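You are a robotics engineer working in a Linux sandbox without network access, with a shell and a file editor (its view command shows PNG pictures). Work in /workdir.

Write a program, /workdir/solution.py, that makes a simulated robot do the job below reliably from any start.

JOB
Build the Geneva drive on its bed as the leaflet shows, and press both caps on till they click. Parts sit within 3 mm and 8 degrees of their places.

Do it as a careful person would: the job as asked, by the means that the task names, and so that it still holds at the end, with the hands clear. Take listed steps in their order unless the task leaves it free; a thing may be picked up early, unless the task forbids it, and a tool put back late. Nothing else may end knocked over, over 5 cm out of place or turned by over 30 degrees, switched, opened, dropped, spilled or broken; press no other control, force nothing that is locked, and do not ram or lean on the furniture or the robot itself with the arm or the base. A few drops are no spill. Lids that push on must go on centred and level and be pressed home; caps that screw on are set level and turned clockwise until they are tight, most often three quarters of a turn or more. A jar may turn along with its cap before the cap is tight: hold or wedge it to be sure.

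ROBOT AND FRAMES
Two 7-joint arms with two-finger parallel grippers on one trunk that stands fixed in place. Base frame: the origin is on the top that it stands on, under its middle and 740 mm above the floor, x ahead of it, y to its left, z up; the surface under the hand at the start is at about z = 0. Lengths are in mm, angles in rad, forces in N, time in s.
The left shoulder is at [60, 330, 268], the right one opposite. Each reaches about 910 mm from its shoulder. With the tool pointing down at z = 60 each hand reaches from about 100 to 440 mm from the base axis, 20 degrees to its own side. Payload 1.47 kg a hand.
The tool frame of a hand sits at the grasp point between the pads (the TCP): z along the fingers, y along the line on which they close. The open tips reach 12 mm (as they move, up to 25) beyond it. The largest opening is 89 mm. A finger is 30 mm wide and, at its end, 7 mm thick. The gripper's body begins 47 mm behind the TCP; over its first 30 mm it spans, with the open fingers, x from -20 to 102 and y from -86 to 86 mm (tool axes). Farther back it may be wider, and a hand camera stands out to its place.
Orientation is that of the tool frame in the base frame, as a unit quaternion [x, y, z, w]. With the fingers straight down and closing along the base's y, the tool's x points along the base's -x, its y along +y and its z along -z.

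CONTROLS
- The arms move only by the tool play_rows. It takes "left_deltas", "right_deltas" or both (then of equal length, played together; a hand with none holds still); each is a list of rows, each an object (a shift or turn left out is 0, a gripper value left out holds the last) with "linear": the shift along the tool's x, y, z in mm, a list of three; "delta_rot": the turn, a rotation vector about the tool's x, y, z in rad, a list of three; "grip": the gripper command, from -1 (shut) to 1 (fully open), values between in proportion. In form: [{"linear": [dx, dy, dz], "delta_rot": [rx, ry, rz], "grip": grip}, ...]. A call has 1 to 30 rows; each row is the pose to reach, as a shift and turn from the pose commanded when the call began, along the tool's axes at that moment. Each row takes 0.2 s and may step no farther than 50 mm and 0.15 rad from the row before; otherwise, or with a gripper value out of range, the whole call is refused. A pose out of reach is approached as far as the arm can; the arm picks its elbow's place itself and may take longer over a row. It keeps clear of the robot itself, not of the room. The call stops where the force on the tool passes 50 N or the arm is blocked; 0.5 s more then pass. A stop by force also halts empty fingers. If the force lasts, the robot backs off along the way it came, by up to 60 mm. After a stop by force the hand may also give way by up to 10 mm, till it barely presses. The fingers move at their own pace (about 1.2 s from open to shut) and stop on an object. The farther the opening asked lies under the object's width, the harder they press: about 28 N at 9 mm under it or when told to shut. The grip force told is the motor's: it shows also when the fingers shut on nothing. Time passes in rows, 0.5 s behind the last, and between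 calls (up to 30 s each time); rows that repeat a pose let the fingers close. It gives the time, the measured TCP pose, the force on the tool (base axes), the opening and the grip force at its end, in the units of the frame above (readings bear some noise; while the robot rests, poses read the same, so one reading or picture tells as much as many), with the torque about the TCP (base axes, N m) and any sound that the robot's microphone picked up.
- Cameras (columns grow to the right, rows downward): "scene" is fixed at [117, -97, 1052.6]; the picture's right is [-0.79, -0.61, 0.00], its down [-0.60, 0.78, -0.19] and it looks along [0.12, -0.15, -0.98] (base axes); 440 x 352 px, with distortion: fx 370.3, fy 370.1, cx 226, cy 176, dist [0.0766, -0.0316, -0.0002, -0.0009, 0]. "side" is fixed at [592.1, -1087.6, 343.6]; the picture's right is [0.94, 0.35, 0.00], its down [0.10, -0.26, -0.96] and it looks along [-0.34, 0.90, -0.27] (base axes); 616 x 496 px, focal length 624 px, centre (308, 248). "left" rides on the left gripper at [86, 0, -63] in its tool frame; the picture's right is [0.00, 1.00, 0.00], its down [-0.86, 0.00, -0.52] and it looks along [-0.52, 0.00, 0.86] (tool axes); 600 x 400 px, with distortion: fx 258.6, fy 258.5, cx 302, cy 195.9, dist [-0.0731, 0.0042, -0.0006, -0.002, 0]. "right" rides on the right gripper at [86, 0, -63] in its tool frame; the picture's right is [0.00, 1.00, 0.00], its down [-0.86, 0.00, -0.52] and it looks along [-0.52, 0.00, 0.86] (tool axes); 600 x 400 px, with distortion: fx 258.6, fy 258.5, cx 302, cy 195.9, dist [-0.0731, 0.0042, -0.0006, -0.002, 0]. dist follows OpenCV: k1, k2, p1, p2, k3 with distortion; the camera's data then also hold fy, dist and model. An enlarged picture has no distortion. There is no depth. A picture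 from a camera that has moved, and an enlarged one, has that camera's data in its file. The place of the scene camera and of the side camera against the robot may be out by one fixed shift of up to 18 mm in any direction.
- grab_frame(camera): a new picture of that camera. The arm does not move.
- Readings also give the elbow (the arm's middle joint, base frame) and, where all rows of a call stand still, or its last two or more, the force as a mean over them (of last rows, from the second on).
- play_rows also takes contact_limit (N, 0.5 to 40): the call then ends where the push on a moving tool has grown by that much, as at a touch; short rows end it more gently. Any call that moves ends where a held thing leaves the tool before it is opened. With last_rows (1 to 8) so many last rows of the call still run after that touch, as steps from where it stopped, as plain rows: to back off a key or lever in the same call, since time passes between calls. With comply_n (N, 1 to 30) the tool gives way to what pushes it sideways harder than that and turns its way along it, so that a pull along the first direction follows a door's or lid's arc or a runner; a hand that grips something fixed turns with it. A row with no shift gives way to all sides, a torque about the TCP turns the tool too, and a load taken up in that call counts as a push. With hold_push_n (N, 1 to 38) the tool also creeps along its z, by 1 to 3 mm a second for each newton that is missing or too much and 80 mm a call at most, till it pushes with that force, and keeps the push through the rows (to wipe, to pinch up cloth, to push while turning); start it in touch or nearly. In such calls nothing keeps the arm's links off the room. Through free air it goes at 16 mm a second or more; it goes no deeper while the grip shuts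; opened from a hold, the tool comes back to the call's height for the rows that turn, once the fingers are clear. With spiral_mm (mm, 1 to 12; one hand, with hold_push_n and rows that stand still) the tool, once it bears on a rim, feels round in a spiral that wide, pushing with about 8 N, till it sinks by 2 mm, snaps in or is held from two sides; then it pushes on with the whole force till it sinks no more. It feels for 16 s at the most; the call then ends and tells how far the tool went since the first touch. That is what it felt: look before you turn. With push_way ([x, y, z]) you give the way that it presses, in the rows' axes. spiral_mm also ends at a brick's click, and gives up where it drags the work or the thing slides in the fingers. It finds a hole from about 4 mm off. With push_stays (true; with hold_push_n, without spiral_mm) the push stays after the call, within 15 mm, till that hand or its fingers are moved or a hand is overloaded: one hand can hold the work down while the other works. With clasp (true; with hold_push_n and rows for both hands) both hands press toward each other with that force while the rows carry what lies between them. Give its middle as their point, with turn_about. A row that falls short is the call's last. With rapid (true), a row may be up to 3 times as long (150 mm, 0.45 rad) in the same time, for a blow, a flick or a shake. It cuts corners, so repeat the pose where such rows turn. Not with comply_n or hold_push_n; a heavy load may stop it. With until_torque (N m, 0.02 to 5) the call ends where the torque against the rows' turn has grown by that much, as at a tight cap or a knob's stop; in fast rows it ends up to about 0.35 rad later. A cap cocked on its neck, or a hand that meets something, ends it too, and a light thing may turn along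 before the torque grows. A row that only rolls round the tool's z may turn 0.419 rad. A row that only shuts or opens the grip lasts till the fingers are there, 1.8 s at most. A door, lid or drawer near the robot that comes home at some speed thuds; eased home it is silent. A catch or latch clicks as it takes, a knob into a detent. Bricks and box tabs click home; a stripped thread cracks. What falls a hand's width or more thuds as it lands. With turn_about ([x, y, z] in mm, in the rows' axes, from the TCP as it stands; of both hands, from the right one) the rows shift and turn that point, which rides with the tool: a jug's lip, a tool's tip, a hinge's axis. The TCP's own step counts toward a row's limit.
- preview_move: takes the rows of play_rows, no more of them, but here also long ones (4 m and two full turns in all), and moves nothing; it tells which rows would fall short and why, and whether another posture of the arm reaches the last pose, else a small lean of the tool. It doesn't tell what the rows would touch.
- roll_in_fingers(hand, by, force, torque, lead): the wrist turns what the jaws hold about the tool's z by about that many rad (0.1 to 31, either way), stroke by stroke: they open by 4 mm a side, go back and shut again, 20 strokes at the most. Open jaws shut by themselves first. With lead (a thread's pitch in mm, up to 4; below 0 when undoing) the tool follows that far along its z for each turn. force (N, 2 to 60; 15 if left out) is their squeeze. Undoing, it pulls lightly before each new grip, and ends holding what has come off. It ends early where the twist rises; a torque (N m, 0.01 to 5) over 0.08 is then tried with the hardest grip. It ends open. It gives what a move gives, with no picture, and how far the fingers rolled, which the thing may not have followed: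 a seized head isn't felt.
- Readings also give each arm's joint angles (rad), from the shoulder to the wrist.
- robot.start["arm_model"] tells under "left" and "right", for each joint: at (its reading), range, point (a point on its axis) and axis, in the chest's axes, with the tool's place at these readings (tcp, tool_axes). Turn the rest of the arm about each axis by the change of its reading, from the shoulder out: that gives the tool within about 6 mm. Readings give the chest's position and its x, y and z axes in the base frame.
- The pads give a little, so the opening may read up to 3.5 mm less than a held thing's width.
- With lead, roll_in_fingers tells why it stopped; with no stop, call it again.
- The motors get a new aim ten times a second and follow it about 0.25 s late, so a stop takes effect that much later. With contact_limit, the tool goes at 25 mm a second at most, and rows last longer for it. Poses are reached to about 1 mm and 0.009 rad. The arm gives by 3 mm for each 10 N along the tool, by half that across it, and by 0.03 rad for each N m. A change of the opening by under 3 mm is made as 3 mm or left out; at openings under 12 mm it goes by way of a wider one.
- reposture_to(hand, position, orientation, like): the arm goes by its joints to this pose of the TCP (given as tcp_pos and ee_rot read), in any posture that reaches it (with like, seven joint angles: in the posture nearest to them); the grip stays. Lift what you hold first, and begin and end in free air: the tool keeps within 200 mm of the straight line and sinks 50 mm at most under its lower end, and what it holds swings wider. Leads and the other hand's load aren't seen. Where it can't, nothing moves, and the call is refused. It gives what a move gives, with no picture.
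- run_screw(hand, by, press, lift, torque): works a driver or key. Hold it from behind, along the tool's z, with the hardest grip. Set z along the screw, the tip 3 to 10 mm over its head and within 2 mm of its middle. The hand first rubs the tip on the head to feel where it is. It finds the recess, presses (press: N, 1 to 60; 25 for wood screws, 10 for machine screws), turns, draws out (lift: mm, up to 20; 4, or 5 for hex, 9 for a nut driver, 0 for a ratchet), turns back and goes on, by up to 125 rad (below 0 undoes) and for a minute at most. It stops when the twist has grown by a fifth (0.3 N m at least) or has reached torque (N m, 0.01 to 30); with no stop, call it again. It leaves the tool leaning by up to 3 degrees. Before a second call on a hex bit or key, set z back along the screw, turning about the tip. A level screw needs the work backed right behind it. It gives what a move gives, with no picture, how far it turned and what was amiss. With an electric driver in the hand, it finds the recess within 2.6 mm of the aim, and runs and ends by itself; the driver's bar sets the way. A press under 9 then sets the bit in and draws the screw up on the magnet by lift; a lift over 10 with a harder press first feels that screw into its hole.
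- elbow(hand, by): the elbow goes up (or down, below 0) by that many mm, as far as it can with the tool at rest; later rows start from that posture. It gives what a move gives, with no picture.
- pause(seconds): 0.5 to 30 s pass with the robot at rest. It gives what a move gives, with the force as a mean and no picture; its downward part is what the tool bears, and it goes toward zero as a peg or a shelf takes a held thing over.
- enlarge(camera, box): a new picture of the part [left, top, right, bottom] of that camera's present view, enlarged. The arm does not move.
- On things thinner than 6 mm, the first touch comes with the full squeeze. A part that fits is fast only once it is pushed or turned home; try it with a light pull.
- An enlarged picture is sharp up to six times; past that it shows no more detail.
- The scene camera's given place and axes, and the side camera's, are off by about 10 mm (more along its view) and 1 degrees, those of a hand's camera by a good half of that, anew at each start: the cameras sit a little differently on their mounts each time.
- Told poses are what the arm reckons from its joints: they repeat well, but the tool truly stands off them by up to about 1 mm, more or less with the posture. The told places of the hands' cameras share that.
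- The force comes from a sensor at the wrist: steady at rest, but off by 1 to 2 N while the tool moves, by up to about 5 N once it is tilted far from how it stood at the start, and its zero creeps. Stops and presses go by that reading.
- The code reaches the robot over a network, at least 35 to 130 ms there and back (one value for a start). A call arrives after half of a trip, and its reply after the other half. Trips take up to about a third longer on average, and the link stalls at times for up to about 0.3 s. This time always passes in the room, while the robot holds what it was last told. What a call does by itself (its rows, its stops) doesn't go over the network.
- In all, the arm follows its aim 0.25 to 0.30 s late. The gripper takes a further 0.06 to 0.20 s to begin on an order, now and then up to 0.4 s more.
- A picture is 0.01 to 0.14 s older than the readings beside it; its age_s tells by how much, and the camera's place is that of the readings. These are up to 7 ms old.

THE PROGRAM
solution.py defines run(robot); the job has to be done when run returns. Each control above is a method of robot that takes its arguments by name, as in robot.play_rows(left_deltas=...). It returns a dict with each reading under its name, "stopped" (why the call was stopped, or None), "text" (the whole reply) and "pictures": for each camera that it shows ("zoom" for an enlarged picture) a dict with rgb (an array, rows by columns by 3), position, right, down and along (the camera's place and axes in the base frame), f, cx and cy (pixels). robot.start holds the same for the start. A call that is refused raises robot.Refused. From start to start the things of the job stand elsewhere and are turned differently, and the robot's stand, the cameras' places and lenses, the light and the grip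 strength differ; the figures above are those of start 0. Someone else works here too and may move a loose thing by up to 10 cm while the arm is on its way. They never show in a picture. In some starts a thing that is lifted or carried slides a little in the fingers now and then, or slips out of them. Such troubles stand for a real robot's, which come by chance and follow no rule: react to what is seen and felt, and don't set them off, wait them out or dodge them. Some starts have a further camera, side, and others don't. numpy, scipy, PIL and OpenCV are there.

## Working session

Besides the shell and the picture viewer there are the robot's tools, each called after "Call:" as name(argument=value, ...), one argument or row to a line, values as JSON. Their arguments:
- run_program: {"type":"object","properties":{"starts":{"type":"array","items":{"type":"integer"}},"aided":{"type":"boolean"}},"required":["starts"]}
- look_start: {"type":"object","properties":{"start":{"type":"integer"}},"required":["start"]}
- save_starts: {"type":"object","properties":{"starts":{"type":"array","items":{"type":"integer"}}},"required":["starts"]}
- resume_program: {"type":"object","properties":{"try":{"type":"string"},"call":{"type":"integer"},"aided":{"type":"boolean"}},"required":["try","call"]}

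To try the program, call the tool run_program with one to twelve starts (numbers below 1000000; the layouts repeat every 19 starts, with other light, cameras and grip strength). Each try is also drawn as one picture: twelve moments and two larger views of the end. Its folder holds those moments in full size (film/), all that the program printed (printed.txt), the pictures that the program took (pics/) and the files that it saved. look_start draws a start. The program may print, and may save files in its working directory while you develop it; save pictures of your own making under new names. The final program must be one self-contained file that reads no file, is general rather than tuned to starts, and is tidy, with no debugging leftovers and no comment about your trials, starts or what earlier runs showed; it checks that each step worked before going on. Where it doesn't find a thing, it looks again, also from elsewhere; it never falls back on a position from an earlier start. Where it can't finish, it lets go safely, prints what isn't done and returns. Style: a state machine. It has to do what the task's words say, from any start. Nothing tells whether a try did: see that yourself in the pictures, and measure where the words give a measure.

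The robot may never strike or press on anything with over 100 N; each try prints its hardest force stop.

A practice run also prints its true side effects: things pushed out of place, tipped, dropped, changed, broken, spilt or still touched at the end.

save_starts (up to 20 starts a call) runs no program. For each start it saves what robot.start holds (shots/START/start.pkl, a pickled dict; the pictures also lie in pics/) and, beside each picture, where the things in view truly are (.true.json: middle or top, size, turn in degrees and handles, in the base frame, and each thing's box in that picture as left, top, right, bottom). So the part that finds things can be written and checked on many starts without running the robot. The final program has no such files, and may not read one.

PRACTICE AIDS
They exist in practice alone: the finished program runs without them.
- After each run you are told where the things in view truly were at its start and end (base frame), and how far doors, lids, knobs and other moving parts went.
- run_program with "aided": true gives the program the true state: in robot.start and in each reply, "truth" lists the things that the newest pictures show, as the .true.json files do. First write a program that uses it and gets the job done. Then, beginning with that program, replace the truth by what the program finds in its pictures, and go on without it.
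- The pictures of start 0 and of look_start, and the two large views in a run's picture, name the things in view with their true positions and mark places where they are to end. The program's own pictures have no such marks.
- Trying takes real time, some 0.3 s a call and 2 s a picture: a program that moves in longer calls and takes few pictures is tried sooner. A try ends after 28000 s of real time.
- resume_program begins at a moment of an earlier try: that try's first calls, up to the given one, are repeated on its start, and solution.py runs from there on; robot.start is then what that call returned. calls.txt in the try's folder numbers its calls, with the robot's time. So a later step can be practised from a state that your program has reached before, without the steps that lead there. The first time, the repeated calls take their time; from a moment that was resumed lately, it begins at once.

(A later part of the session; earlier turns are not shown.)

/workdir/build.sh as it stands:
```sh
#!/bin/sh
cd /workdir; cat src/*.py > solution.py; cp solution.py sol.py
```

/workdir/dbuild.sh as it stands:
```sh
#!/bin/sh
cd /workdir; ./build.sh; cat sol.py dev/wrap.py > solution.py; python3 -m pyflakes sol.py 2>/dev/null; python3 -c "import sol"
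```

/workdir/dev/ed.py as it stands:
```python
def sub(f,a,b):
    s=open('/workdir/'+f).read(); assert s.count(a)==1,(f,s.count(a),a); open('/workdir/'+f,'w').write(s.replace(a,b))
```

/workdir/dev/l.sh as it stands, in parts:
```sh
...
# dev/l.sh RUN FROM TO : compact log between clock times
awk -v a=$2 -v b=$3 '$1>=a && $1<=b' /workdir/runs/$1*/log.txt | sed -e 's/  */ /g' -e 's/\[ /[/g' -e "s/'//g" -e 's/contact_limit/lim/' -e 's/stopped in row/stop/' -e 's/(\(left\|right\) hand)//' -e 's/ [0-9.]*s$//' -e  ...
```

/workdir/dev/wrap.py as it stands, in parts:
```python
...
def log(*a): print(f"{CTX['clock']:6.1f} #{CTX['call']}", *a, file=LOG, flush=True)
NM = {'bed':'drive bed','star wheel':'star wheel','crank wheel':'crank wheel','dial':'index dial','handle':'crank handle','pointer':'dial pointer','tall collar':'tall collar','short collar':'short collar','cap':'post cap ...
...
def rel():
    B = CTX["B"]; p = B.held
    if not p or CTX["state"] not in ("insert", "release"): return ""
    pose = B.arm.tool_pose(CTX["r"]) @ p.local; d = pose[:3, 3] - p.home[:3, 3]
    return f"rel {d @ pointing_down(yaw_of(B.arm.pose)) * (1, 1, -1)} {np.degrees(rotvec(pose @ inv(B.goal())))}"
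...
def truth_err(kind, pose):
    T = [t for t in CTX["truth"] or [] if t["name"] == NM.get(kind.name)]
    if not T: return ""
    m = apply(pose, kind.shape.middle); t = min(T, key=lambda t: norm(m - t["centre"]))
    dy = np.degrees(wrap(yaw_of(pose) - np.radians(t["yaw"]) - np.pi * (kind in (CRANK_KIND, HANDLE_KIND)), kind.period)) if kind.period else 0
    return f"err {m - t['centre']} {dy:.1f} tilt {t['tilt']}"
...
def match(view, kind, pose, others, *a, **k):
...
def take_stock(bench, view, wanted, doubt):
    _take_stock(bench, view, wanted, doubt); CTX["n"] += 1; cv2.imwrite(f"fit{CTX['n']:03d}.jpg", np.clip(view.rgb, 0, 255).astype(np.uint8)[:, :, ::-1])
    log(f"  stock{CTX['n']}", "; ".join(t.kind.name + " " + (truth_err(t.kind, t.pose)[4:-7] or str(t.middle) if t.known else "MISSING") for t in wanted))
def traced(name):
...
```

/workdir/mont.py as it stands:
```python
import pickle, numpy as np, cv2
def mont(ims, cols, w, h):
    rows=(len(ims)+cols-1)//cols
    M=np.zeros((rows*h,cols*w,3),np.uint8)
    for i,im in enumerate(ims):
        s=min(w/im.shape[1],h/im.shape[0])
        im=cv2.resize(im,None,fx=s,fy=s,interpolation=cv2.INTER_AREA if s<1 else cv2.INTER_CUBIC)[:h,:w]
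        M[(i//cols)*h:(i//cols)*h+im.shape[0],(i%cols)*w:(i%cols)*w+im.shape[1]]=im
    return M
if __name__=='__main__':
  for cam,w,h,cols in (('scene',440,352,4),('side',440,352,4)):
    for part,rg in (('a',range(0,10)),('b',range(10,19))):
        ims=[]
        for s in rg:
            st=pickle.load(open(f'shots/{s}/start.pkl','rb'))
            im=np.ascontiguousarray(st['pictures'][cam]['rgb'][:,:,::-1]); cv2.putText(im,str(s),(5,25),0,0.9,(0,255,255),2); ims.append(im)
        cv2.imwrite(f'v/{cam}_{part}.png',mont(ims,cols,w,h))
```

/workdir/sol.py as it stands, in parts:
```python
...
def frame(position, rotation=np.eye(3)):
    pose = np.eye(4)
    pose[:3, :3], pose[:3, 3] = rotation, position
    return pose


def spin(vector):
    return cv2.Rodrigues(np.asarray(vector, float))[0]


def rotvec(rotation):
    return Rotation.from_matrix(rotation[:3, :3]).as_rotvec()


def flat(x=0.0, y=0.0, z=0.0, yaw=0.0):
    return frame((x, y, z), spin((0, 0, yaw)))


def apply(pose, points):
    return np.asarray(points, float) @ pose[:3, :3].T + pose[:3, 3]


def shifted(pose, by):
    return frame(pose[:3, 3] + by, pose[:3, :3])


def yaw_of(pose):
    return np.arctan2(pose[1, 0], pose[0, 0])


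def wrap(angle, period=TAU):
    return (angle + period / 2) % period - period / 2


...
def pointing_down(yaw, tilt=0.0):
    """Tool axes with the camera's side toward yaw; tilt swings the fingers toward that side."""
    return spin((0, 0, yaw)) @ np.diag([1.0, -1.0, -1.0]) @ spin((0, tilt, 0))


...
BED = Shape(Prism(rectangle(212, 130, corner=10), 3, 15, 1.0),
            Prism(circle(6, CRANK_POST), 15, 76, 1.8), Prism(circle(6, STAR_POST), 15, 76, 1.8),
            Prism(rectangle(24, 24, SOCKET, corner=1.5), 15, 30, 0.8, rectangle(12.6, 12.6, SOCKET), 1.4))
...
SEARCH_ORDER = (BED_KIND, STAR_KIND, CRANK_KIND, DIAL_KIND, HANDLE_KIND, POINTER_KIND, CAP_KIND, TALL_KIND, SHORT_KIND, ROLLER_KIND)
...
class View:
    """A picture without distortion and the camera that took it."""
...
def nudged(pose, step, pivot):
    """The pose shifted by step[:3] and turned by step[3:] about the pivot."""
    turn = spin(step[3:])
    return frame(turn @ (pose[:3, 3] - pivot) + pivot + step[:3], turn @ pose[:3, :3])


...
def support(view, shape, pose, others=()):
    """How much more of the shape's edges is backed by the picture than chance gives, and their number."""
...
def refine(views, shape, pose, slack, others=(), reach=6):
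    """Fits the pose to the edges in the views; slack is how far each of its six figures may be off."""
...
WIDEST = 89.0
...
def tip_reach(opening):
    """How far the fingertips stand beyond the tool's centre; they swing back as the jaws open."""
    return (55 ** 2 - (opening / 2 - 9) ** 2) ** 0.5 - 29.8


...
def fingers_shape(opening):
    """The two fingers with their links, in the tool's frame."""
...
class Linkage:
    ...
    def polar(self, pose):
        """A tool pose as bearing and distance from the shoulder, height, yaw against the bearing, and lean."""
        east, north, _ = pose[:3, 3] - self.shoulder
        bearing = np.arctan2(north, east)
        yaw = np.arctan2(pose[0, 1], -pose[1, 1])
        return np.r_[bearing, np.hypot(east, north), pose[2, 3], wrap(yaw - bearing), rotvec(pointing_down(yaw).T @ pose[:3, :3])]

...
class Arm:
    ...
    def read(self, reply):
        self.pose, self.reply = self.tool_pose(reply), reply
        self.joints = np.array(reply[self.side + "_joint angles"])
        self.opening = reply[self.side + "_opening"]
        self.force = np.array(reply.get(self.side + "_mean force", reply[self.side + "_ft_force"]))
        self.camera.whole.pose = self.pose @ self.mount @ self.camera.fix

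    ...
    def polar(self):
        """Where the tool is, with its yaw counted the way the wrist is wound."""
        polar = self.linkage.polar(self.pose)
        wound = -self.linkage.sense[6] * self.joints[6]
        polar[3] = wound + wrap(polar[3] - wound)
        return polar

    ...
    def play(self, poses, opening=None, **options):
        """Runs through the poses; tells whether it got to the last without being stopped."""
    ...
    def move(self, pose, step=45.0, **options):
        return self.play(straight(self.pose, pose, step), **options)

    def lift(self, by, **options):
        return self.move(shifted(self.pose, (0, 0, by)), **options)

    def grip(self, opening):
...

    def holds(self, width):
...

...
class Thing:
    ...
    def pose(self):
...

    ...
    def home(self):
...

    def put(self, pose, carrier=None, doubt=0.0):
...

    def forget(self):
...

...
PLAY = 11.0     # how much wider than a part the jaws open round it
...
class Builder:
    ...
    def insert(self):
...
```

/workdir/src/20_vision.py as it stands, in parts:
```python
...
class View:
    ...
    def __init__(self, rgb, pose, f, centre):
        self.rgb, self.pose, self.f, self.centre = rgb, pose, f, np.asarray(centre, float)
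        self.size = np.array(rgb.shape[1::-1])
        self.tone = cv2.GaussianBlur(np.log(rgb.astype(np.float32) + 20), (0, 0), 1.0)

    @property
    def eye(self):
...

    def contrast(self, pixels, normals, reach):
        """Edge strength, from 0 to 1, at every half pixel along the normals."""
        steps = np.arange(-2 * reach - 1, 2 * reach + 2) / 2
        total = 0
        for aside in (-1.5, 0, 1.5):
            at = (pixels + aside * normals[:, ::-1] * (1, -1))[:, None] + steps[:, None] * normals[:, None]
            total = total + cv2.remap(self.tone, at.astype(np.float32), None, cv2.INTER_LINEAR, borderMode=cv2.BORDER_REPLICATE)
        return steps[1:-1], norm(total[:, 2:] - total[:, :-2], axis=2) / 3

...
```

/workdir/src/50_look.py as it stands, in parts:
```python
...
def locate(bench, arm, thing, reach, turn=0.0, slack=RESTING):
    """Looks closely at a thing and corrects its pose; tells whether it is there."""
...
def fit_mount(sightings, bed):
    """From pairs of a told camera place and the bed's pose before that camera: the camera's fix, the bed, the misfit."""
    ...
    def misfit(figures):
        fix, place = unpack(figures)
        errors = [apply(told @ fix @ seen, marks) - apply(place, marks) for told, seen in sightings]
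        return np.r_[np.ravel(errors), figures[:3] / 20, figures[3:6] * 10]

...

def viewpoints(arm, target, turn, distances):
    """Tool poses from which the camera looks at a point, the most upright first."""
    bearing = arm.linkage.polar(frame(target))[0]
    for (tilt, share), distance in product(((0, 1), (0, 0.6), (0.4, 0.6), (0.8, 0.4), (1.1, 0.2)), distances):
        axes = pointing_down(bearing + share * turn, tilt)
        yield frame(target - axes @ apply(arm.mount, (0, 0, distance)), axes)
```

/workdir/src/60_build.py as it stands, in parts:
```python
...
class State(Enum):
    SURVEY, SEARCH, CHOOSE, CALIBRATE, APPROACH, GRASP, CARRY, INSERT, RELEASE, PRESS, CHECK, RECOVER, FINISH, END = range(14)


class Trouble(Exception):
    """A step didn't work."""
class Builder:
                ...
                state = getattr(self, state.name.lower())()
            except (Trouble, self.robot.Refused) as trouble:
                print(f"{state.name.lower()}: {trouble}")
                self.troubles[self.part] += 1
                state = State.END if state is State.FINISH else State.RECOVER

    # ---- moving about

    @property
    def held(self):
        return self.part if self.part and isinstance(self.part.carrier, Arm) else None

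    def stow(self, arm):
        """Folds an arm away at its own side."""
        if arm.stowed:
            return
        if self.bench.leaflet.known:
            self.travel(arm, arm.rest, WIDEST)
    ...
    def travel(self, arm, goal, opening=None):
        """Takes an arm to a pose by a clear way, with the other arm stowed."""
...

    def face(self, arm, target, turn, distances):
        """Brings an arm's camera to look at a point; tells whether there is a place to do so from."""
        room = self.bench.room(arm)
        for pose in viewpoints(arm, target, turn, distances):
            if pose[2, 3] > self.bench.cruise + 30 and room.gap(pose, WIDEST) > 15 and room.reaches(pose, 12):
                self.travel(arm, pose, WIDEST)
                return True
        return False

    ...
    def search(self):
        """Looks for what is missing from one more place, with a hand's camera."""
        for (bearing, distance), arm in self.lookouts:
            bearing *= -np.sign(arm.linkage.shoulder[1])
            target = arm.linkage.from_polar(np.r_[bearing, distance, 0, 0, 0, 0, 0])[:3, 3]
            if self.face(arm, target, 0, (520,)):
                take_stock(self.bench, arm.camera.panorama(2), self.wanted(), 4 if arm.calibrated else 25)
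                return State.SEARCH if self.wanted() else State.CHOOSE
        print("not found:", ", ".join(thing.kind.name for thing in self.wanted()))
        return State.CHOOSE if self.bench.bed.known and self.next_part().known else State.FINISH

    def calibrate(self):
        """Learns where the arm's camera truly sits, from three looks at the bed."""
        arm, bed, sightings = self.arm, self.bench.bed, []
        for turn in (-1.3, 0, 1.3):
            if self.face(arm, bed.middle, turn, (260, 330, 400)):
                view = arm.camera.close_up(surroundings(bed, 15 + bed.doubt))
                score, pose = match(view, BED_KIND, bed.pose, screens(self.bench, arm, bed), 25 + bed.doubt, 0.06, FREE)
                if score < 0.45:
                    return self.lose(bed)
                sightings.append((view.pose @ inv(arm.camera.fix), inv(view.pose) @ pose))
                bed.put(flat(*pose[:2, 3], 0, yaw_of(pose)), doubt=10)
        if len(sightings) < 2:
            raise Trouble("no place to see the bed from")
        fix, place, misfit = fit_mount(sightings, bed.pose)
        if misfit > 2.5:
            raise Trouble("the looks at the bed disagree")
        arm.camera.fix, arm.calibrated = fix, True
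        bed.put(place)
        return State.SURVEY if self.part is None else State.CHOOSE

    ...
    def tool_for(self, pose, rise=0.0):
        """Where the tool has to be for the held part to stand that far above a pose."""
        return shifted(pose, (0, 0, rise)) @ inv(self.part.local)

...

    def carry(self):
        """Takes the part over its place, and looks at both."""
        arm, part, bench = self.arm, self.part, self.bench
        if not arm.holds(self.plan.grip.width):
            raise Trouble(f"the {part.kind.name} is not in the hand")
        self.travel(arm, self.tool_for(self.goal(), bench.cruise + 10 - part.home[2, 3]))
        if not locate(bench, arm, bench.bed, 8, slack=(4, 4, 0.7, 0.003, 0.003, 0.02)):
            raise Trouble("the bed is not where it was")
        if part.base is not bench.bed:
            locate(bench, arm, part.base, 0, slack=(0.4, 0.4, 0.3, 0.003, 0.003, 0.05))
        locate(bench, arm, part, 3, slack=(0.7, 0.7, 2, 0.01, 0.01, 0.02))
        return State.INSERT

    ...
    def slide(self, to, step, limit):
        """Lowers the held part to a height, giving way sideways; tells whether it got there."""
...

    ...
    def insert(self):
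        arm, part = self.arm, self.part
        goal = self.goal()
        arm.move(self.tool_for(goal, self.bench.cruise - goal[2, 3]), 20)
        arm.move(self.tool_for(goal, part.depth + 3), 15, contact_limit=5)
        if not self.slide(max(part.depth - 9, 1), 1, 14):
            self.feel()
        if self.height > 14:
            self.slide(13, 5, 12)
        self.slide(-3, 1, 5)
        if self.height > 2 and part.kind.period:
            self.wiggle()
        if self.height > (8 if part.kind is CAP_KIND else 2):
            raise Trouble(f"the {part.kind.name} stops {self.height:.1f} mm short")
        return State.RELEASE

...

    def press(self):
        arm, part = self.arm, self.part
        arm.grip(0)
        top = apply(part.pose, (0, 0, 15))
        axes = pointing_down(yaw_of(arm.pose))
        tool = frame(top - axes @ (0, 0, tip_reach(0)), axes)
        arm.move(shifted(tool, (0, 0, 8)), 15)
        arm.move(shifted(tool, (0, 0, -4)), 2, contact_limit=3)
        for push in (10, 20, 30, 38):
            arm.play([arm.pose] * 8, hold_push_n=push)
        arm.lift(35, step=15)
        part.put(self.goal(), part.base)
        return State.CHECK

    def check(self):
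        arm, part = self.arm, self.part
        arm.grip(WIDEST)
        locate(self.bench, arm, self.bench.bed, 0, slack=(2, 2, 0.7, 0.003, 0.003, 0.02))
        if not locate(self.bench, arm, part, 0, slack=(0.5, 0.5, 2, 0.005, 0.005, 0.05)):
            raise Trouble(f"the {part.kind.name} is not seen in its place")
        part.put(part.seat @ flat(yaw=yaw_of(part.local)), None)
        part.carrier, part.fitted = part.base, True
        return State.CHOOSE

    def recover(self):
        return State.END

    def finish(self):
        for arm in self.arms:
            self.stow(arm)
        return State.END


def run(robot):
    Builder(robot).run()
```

View /workdir/v/m.jpg

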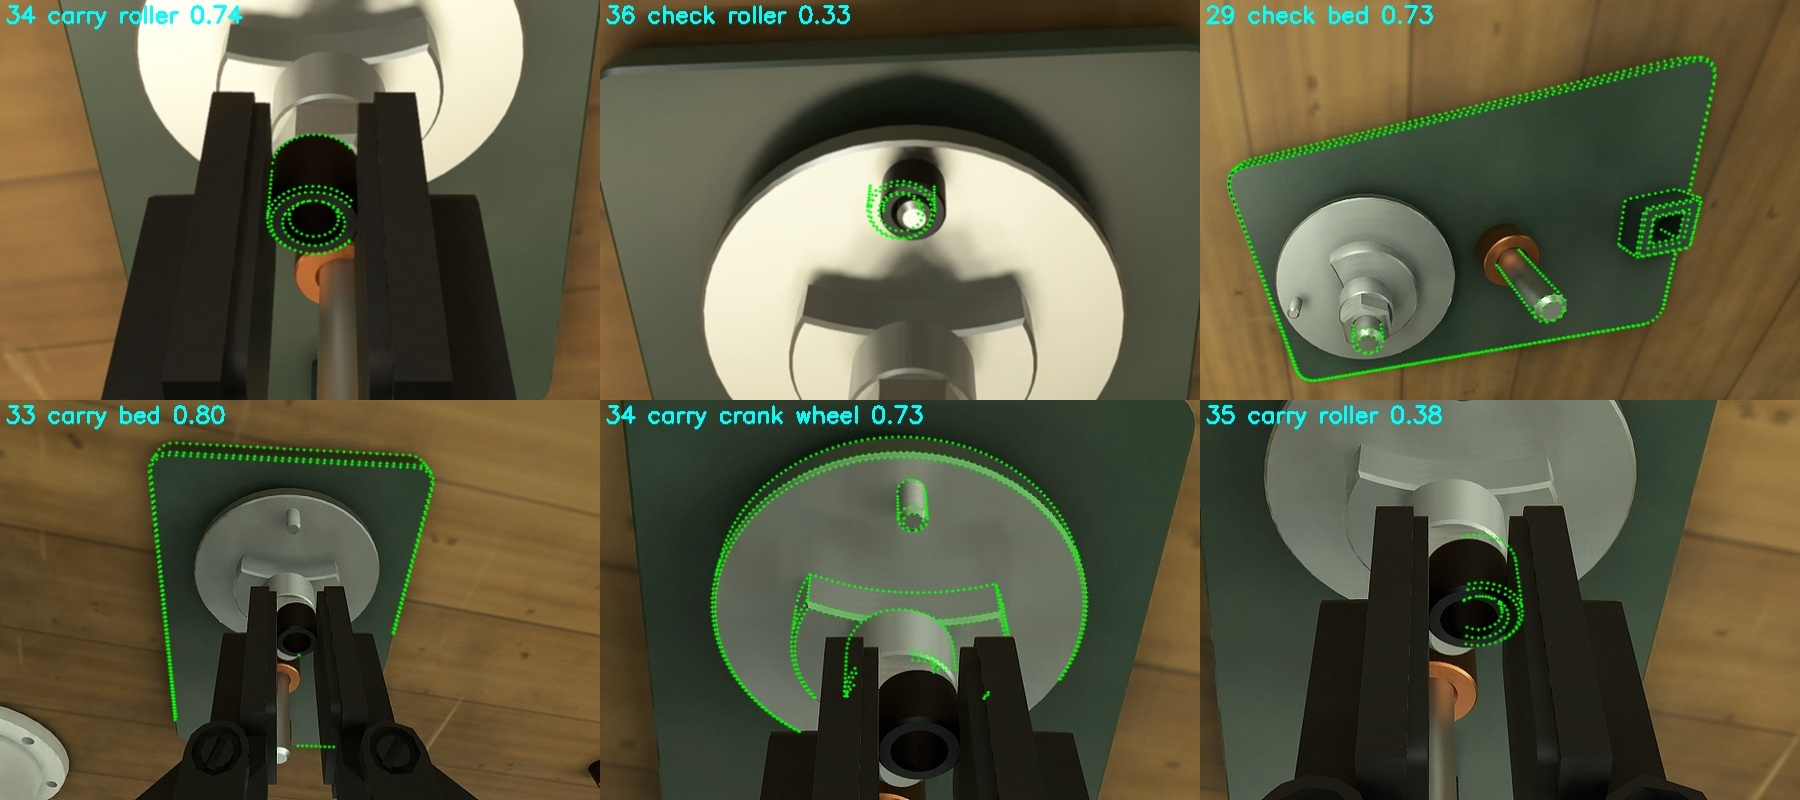

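```bash
cd /workdir; cat dev/util.py | head -20; cat > dev/fits.py <<'E'
from util import *
import sol, glob
KINDS = {k.name: k for k in SEARCH_ORDER}
def load(f):
    d = pickle.load(open(f, 'rb')); rgb = cv2.imdecode(d['raw'], 1)[:, :, ::-1]
    d['view'] = sol.View(rgb, d['cam'], d['f'], d['centre']); d['K'] = KINDS[d['kind']]
    d['screens'] = [(fingers_shape(round(d['opening'])) if n == 'FINGERS' else getattr(sol, n), at) for n, at in d['others']]
    return d
E
cat > dev/bias.py <<'E'
from fits import *
from collections import defaultdict
def peaks_g(g):
    def peaks(self, pixels, normals, reach):
        if not hasattr(self, 't%s' % g): setattr(self, 't%s' % g, cv2.GaussianBlur(((self.rgb.astype(np.float32) + 20) / 275) ** g, (0, 0), 1.0))
        img = getattr(self, 't%s' % g)
        steps = np.arange(-2 * reach - 1, 2 * reach + 2) / 2; total = 0
        for aside in (-1.5, 0, 1.5):
            at = (pixels + aside * normals[:, ::-1] * (1, -1))[:, None] + steps[:, None] * normals[:, None]
            total = total + cv2.remap(img, at.astype(np.float32), None, cv2.INTER_LINEAR, borderMode=cv2.BORDER_REPLICATE)
        d = total[:, 2:] - total[:, :-2]; slope = norm(d, axis=2); rel = norm(d / total[:, 1:-1], axis=2)[:, 1:-1] / g
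        left, middle, right = slope[:, :-2], slope[:, 1:-1], slope[:, 2:]
        peak = (middle > left) & (middle >= right)
        fine = np.where(peak, 0.25 * (left - right) / np.minimum(left + right - 2 * middle, -1e-6), 0)
        return steps[2:-2] + fine, peak * rel ** 2 / (rel ** 2 + 0.05 ** 2)
    return peaks
D = [load(f) for f in sorted(glob.glob('runs/01[25]_start*/fit*.pkl'))]
D = [d for d in D if d['state'] in ('grasp', 'carry') and d['kind'] != 'bed' and (d['state'] == 'grasp' or d['args'][0] == 3)]
for g in (0.01, 1, 2.2):
    sol.View.peaks = peaks_g(g); R = defaultdict(list)
    for d in D:
        p = refine([d['view']], d['K'].shape, d['pose'], (5, 5, 5, .003, .003, .02), d['screens'], 8)
        sc = support(d['view'], d['K'].shape, p, d['screens'])[0]
        if sc > 0.5: R[d['kind'], d['state']].append((p[2, 3] - d['start'][2, 3], sc))
    print(g); 
    for k, v in sorted(R.items()): v = np.array(v); print('  ', k, len(v), 'dz %.2f sd %.2f score %.2f' % (v[:, 0].mean(), v[:, 0].std(), v[:, 1].mean()))
E
python3 dev/bias.py
```

```text
import sys; sys.path.insert(0,'/workdir')
import pickle, cv2, numpy as np, time
from sol import *
from mont import mont
np.set_printoptions(precision=2, suppress=True, linewidth=200)
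def mkview(z):
    U,_,Vt=np.linalg.svd(np.array([z['right'],z['down'],z['along']]).T)
    return View(z['rgb'],frame(z['position'],U@Vt),z['f'],(z['cx'],z['cy']))
def draw(v,items,k=1,others=()):
    im=cv2.resize(np.ascontiguousarray(v.rgb[:,:,::-1]),None,fx=k,fy=k,interpolation=cv2.INTER_CUBIC)
    for sh,pose in items:
        _,px,_=v.edges(sh,pose,4,[o for o in list(items)+list(others) if o[1] is not pose])
        for p in px: cv2.circle(im,tuple(np.round(((p+.5)*k-.5)*16).astype(int)),12,(0,255,0) if sh is not BED else (255,0,255),-1,cv2.LINE_AA,4)
    return im
SH={'drive bed':BED,'short collar':SHORT_COLLAR,'tall collar':TALL_COLLAR,'crank wheel':CRANK,'pin roller':ROLLER,'star wheel':STAR,'crank handle':HANDLE,'index dial':DIAL,'dial pointer':POINTER,'post cap':CAP,'pointer block':BLOCK}
def truepose(t,sh=None):
    sh=sh or SH[t['name']]; p=flat(0,0,0,np.radians(t['yaw']))
    p[:3,3]=np.array(t['centre'])-p[:3,:3]@sh.middle; p[2,3]=t['foot_top_z'][0]; return p
0.01
   ('cap', 'carry') 2 dz -0.75 sd 0.18 score 0.73
   ('cap', 'grasp') 2 dz 0.32 sd 0.26 score 0.78
   ('crank wheel', 'carry') 4 dz -0.13 sd 0.19 score 0.75
   ('crank wheel', 'grasp') 4 dz 0.08 sd 0.21 score 0.75
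   ('dial', 'carry') 1 dz -0.17 sd 0.00 score 0.57
   ('dial', 'grasp') 1 dz -0.02 sd 0.00 score 0.67
   ('handle', 'carry') 1 dz 0.15 sd 0.00 score 0.72
   ('handle', 'grasp') 1 dz 0.37 sd 0.00 score 0.74
   ('pointer', 'carry') 1 dz -0.79 sd 0.00 score 0.75
   ('pointer', 'grasp') 1 dz -1.22 sd 0.00 score 0.78
   ('roller', 'carry') 2 dz -0.77 sd 0.13 score 0.72
   ('roller', 'grasp') 4 dz -0.27 sd 0.31 score 0.83
   ('short collar', 'carry') 8 dz -0.39 sd 0.44 score 0.75
   ('short collar', 'grasp') 8 dz 0.21 sd 0.28 score 0.77
   ('star wheel', 'carry') 1 dz 0.22 sd 0.00 score 0.71
   ('star wheel', 'grasp') 1 dz -0.67 sd 0.00 score 0.69
   ('tall collar', 'carry') 5 dz -1.23 sd 1.54 score 0.84
   ('tall collar', 'grasp') 5 dz 0.05 sd 0.15 score 0.79
1
   ('cap', 'carry') 2 dz -0.50 sd 0.22 score 0.76
   ('cap', 'grasp') 2 dz 0.46 sd 0.29 score 0.81
   ('crank wheel', 'carry') 4 dz -0.16 sd 0.20 score 0.76
   ('crank wheel', 'grasp') 4 dz 0.05 sd 0.23 score 0.75
   ('dial', 'carry') 1 dz -0.19 sd 0.00 score 0.56
   ('dial', 'grasp') 1 dz -0.10 sd 0.00 score 0.66
   ('handle', 'carry') 1 dz 0.16 sd 0.00 score 0.72
   ('handle', 'grasp') 1 dz 0.41 sd 0.00 score 0.72
   ('pointer', 'carry') 1 dz -0.48 sd 0.00 score 0.67
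   ('pointer', 'grasp') 1 dz -0.25 sd 0.00 score 0.77
   ('roller', 'carry') 2 dz -0.44 sd 0.17 score 0.72
   ('roller', 'grasp') 4 dz -0.17 sd 0.36 score 0.83
   ('short collar', 'carry') 8 dz -0.40 sd 0.45 score 0.76
   ('short collar', 'grasp') 8 dz 0.24 sd 0.28 score 0.79
   ('star wheel', 'carry') 1 dz 0.31 sd 0.00 score 0.74
   ('star wheel', 'grasp') 1 dz -0.55 sd 0.00 score 0.75
   ('tall collar', 'carry') 5 dz -1.15 sd 1.59 score 0.86
   ('tall collar', 'grasp') 5 dz 0.14 sd 0.12 score 0.80
2.2
   ('cap', 'carry') 2 dz -0.23 sd 0.27 score 0.76
   ('cap', 'grasp') 2 dz 0.63 sd 0.28 score 0.81
   ('crank wheel', 'carry') 4 dz -0.18 sd 0.21 score 0.75
   ('crank wheel', 'grasp') 4 dz 0.03 sd 0.23 score 0.73
   ('dial', 'carry') 1 dz -0.20 sd 0.00 score 0.55
   ('dial', 'grasp') 1 dz -0.20 sd 0.00 score 0.65
   ('handle', 'carry') 1 dz 0.23 sd 0.00 score 0.72
   ('handle', 'grasp') 1 dz 0.55 sd 0.00 score 0.66
   ('pointer', 'carry') 1 dz -0.70 sd 0.00 score 0.66
   ('pointer', 'grasp') 1 dz -0.03 sd 0.00 score 0.72
   ('roller', 'carry') 2 dz -0.05 sd 0.24 score 0.71
   ('roller', 'grasp') 4 dz -0.03 sd 0.40 score 0.83
   ('short collar', 'carry') 8 dz -0.37 sd 0.41 score 0.75
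   ('short collar', 'grasp') 8 dz 0.21 sd 0.27 score 0.77
   ('star wheel', 'carry') 1 dz 0.33 sd 0.00 score 0.75
   ('star wheel', 'grasp') 1 dz -0.55 sd 0.00 score 0.73
   ('tall collar', 'carry') 5 dz -1.11 sd 1.63 score 0.85
   ('tall collar', 'grasp') 5 dz 0.18 sd 0.12 score 0.79
```

```bash
cd /workdir; python3 - <<'E'
import sys; sys.path.insert(0,'dev')
from ed import sub
s=open('src/20_vision.py').read()
a=s.index('    def contrast('); 
s=s[:a]+'''    def peaks(self, pixels, normals, reach):
        """Offsets along the normals at which edges lie, and how clear each is."""
        steps = np.arange(-2 * reach - 1, 2 * reach + 2) / 2
        light = 0
        for aside in (-1.5, 0, 1.5):
            at = (pixels + aside * normals[:, ::-1] * (1, -1))[:, None] + steps[:, None] * normals[:, None]
            light = light + cv2.remap(self.light, at.astype(np.float32), None, cv2.INTER_LINEAR, borderMode=cv2.BORDER_REPLICATE)
        rise = light[:, 2:] - light[:, :-2]
        slope, contrast = norm(rise, axis=2), norm(rise / light[:, 1:-1], axis=2)[:, 1:-1]
        left, middle, right = slope[:, :-2], slope[:, 1:-1], slope[:, 2:]
        peak = (middle > left) & (middle >= right)
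        fine = np.where(peak, 0.25 * (left - right) / np.minimum(left + right - 2 * middle, -1e-6), 0)
        return steps[2:-2] + fine, peak * contrast ** 2 / (contrast ** 2 + 0.1 ** 2)
'''
s=s.replace('''        self.tone = cv2.GaussianBlur(np.log(rgb.astype(np.float32) + 20), (0, 0), 1.0)
''','''        self.tone = cv2.GaussianBlur(np.log(rgb.astype(np.float32) + 20), (0, 0), 1.0)
        self.light = cv2.GaussianBlur((rgb.astype(np.float32) / 255 + 0.08) ** 2, (0, 0), 1.0)
''')
open('src/20_vision.py','w').write(s)
sub('src/50_look.py','figures[:3] / 20, figures[3:6] * 10]','figures[:3] / 5, figures[3:6] * 80]')
E
./build.sh; cat > dev/cal.py <<'E'
from util import *
rng = np.random.default_rng(0)
mount = frame((86, 0, -63), np.array([(0, 1, 0), (-.857, 0, -.515), (-.515, 0, .857)]).T)
def trial(design):
    fix = frame(rng.normal(0, 4, 3), spin(rng.normal(0, 0.007, 3))); bed = flat(0, 0, 0, rng.uniform(0, 6)); S = []
    for turn, aside, ahead, dist, tilt in design:
        axes = pointing_down(turn, tilt); tgt = BED.middle + flat(yaw=turn)[:3, :3] @ (ahead, aside, 0)
        tool = frame(tgt - axes @ apply(mount, (0, 0, dist)), axes)
        true = tool @ frame(rng.normal(0, 0.35, 3), spin(rng.normal(0, 0.001, 3))) @ mount @ fix
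        seen = inv(true) @ nudged(bed, np.r_[rng.normal(0, 0.15, 3), rng.normal(0, 0.003, 2), rng.normal(0, 0.001)], BED.middle)
        S.append((tool @ mount, seen))
    f, b, m = fit_mount(S, bed); e = mount @ f @ inv(mount @ fix)
    return np.r_[apply(e, (0, 0, 20)) - (0, 0, 20), np.degrees(rotvec(e)), m]
for d in ([(-1.3,0,0,260,0),(0,0,0,260,0),(1.3,0,0,260,0)],
          [(-1.3,70,0,250,0),(0,-80,0,250,0),(0,80,0,380,0),(1.3,-70,0,250,0)],
          [(-1.4,0,0,220,0),(0,-100,0,260,0),(0,100,0,260,0),(1.4,0,0,220,0)],
          [(-1.4,0,0,220,0),(0,-100,0,260,0),(0,0,0,450,0),(0,100,0,260,0),(1.4,0,0,220,0)],
          [(-1.4,0,0,220,0),(0,-100,0,260,0),(0,0,0,260,0.6),(0,100,0,260,0),(1.4,0,0,220,0)],
          [(-1.4,0,0,220,0),(0,-110,0,400,0),(0,100,0,240,0),(1.4,0,0,220,0)]):
    R = np.array([trial(d) for _ in range(60)]); print(np.sqrt((R ** 2).mean(0)), d)
E
python3 dev/cal.py
```

```text
[0.39 0.49 0.23 0.11 0.1  0.44 0.83] [(-1.3, 0, 0, 260, 0), (0, 0, 0, 260, 0), (1.3, 0, 0, 260, 0)]
[0.41 0.38 0.23 0.09 0.12 0.2  0.95] [(-1.3, 70, 0, 250, 0), (0, -80, 0, 250, 0), (0, 80, 0, 380, 0), (1.3, -70, 0, 250, 0)]
[0.29 0.35 0.21 0.12 0.1  0.15 0.96] [(-1.4, 0, 0, 220, 0), (0, -100, 0, 260, 0), (0, 100, 0, 260, 0), (1.4, 0, 0, 220, 0)]
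[0.29 0.25 0.19 0.07 0.09 0.15 1.04] [(-1.4, 0, 0, 220, 0), (0, -100, 0, 260, 0), (0, 0, 0, 450, 0), (0, 100, 0, 260, 0), (1.4, 0, 0, 220, 0)]
[0.25 0.27 0.18 0.09 0.08 0.18 0.95] [(-1.4, 0, 0, 220, 0), (0, -100, 0, 260, 0), (0, 0, 0, 260, 0.6), (0, 100, 0, 260, 0), (1.4, 0, 0, 220, 0)]
[0.34 0.32 0.2  0.09 0.11 0.16 0.99] [(-1.4, 0, 0, 220, 0), (0, -110, 0, 400, 0), (0, 100, 0, 240, 0), (1.4, 0, 0, 220, 0)]
```

```bash
cd /workdir; python3 - <<'E'
import sys; sys.path.insert(0,'dev')
from ed import sub
sub('src/50_look.py','''def viewpoints(arm, target, turn, distances):
    """Tool poses from which the camera looks at a point, the most upright first."""
    bearing = arm.linkage.polar(frame(target))[0]
    for (tilt, share), distance in product(((0, 1), (0, 0.6), (0.4, 0.6), (0.8, 0.4), (1.1, 0.2)), distances):
        axes = pointing_down(bearing + share * turn, tilt)
        yield frame(target - axes @ apply(arm.mount, (0, 0, distance)), axes)''','''def viewpoints(arm, target, distance, turn=0.0, aside=0.0):
    """Tool poses from which the camera has a point ahead of it (or that far aside), the most upright first."""
    bearing = arm.linkage.polar(frame(target))[0]
    for (tilt, share), change in product(((0, 1), (0, 0.6), (0.4, 0.6), (0.8, 0.4), (1.1, 0.2)), (1, 1.25, 0.8, 1.5)):
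        axes = pointing_down(bearing + share * turn, tilt)
        yield frame(target - axes @ apply(arm.mount, (aside, 0, distance * change)), axes)''')
B='src/60_build.py'
sub(B,'def face(self, arm, target, turn, distances):','def face(self, arm, target, *manner):')
sub(B,'viewpoints(arm, target, turn, distances)','viewpoints(arm, target, *manner)')
sub(B,'self.face(arm, target, 0, (520,))','self.face(arm, target, 520)')
sub(B,'''from three looks at the bed."""''','''from several looks at the bed."""''')
sub(B,'''        for turn in (-1.3, 0, 1.3):
            if self.face(arm, bed.middle, turn, (260, 330, 400)):''','''        for manner in ((420, 0, 0), (230, -1.4, 0), (260, 0, 100), (260, 0, -100), (230, 1.4, 0)):
            if self.face(arm, bed.middle, *manner):''')
sub(B,'if len(sightings) < 2:','if len(sightings) < 3:')
sub(B,'GRASP, CARRY, INSERT, RELEASE, PRESS, CHECK, RECOVER, FINISH, END = range(14)','GRASP, CARRY, ALIGN, INSERT, RELEASE, PRESS, CHECK, RECOVER, FINISH, END = range(15)')
sub(B,'return shifted(pose, (0, 0, rise)) @ inv(self.part.local)','return pose @ flat(z=rise) @ inv(self.part.local)')
s=open(B).read()
a=s.index('    def carry(self):'); b=s.index('    @property\n    def height')
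s=s[:a]+'''    def sight(self):
        """Looks at the held part and at what it goes onto."""
        arm, part, bench = self.arm, self.part, self.bench
        if not arm.holds(self.plan.grip.width):
            raise Trouble(f"the {part.kind.name} is not in the hand")
        locate(bench, arm, part, 5, slack=(0.7, 0.7, 2, 0.01, 0.01, 0.02))
        if not locate(bench, arm, bench.bed, 8, slack=(4, 4, 0.7, 0.003, 0.003, 0.02)):
            raise Trouble("the bed is not where it was")
        if part.base is not bench.bed:
            locate(bench, arm, part.base, 2, 0.2, slack=(0.4, 0.4, 0.3, 0.003, 0.003, 0.05))

    def carry(self):
        self.travel(self.arm, self.tool_for(self.goal(), self.bench.cruise + 10 - self.part.home[2, 3]))
        self.sight()
        return State.ALIGN

    def align(self):
        """Brings the part down to just above its place, and looks again from there."""
        arm, part = self.arm, self.part
        arm.move(self.tool_for(self.goal(), self.bench.cruise - part.home[2, 3]), 20)
        if not arm.move(self.tool_for(self.goal(), part.depth + 8), 15, contact_limit=5):
            raise Trouble(f"the {part.kind.name} met something on its way down")
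        self.sight()
        arm.move(self.tool_for(self.goal(), part.depth + 3), 3, contact_limit=5)
        return State.INSERT

'''+s[b:]
a=s.index('    def press(self):'); b=s.index('    def finish(self):')
s=s[:a]+'''    def press(self):
        """Pushes on a cap with the shut fingertips, ever harder, till it clicks."""
        arm, part = self.arm, self.part
        arm.grip(0)
        axes = pointing_down(yaw_of(arm.pose))
        tool = frame(apply(part.pose, (0, 0, 15)) - axes @ (0, 0, tip_reach(0)), axes)
        arm.move(shifted(tool, (0, 0, 8)), 15)
        arm.move(shifted(tool, (0, 0, -6)), 2, contact_limit=3)
        clicked = False
        for push in (10, 20, 30, 38):
            if not clicked:
                arm.play([arm.pose] * 8, hold_push_n=push)
                clicked = "snap" in str(arm.reply.get("heard"))
        arm.lift(35, step=15)
        if not clicked:
            raise Trouble("the cap hasn't clicked")
        part.put(self.goal(), part.base)
        return State.CHECK

    def check(self):
        arm, part = self.arm, self.part
        arm.grip(WIDEST)
        locate(self.bench, arm, self.bench.bed, 4, slack=(2, 2, 0.7, 0.003, 0.003, 0.02))
        if part.base is not self.bench.bed:
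            locate(self.bench, arm, part.base, 2, 0.3, slack=(0.4, 0.4, 0.3, 0.003, 0.003, 0.05))
        if not locate(self.bench, arm, part, 3, slack=(0.5, 0.5, 2, 0.005, 0.005, 0.05)):
            raise Trouble(f"the {part.kind.name} is not seen in its place")
        part.put(part.seat @ flat(yaw=yaw_of(part.local)), None)
        part.carrier, part.fitted = part.base, True
        return State.CHOOSE

    def recover(self):
        arm, part = self.arm, self.part
        if self.troubles[part] > 3:
            return State.END
        if self.held and arm.holds(self.plan.grip.width):
            arm.lift(self.bench.cruise - part.pose[2, 3], step=8)
            return State.CARRY
        if part:
            part.forget()
            arm.grip(min(arm.opening + PLAY, WIDEST))
            arm.lift(max(130 - arm.pose[2, 3], 0), step=15)
        return State.SURVEY

'''+s[b:]
s=s.replace('''        arm, part = self.arm, self.part
        goal = self.goal()
        arm.move(self.tool_for(goal, self.bench.cruise - goal[2, 3]), 20)
        arm.move(self.tool_for(goal, part.depth + 3), 15, contact_limit=5)
        if not self.slide(max(part.depth - 9, 1), 1, 14):
''','''        part = self.part
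        if not self.slide(max(part.depth - 9, 1), 1, 14):
''')
open(B,'w').write(s)
sub('dev/wrap.py','("insert", "release")','("insert", "release", "align")')
sub('dev/wrap.py','''if t.known else "MISSING") for t in wanted))''','''if t.known else "MISSING " + str([(q["centre"], q["tilt"]) for q in CTX["truth"] or [] if q["name"] == NM[t.kind.name]])) for t in wanted))''')
sub('dev/wrap.py','truth_err(t.kind, t.pose)[4:-7]','truth_err(t.kind, t.pose)[4:].replace(" tilt 0", "")')
E
./dbuild.sh; cat > dev/s.py <<'E'
# summary of runs: python3 dev/s.py RUN [all]
import sys, glob, re, numpy as np
np.set_printoptions(precision=1, suppress=True, linewidth=200)
for d in sorted(glob.glob(f'/workdir/runs/{sys.argv[1]}_*'), key=lambda d: int(d.split('start')[-1])):
    L = open(d + '/log.txt').read().splitlines(); o = []; part = ''; state = ''; last = None; ins = []; sp = ''
    for l in L:
        m = re.match(r' *([\d.]+) #(\d+) ([A-Z]{3,}) ?(.*)', l)
        if m:
            if m[3] == 'RELEASE' and last: ins.append(part[:4] + sp + '(%.1f,%.1f,%.1f)' % tuple(last)); sp = ''
            state = m[3]
            if state == 'APPROACH': part = m[4]
        r = re.search(r'rel \[([^]]*)\]', l)
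        if r: last = list(map(float, r[1].split()))
        if 'spiral' in l: sp += '@'
        if 'hold_push_n\': 4' in l: sp += '~'
        if '!!' in l or 'MISSING' in l or 'thud' in l or 'mount' in l and 'misfit' in l and len(sys.argv) > 2: o.append(re.sub(' +', ' ', l)[:260] if 'thud' not in l else l[:12] + ' thud ' + part[:12] + ' ' + re.search(r' p \[[^]]*\]', l)[0])
    print(d.split('start')[-1], 'END' if 'END' in L[-1] else 'CRASH', L[-1].split()[0], ' '.join(ins)); print(*('     ' + x + '\n' for x in o), end='')
E
```

```text
(no output)
```

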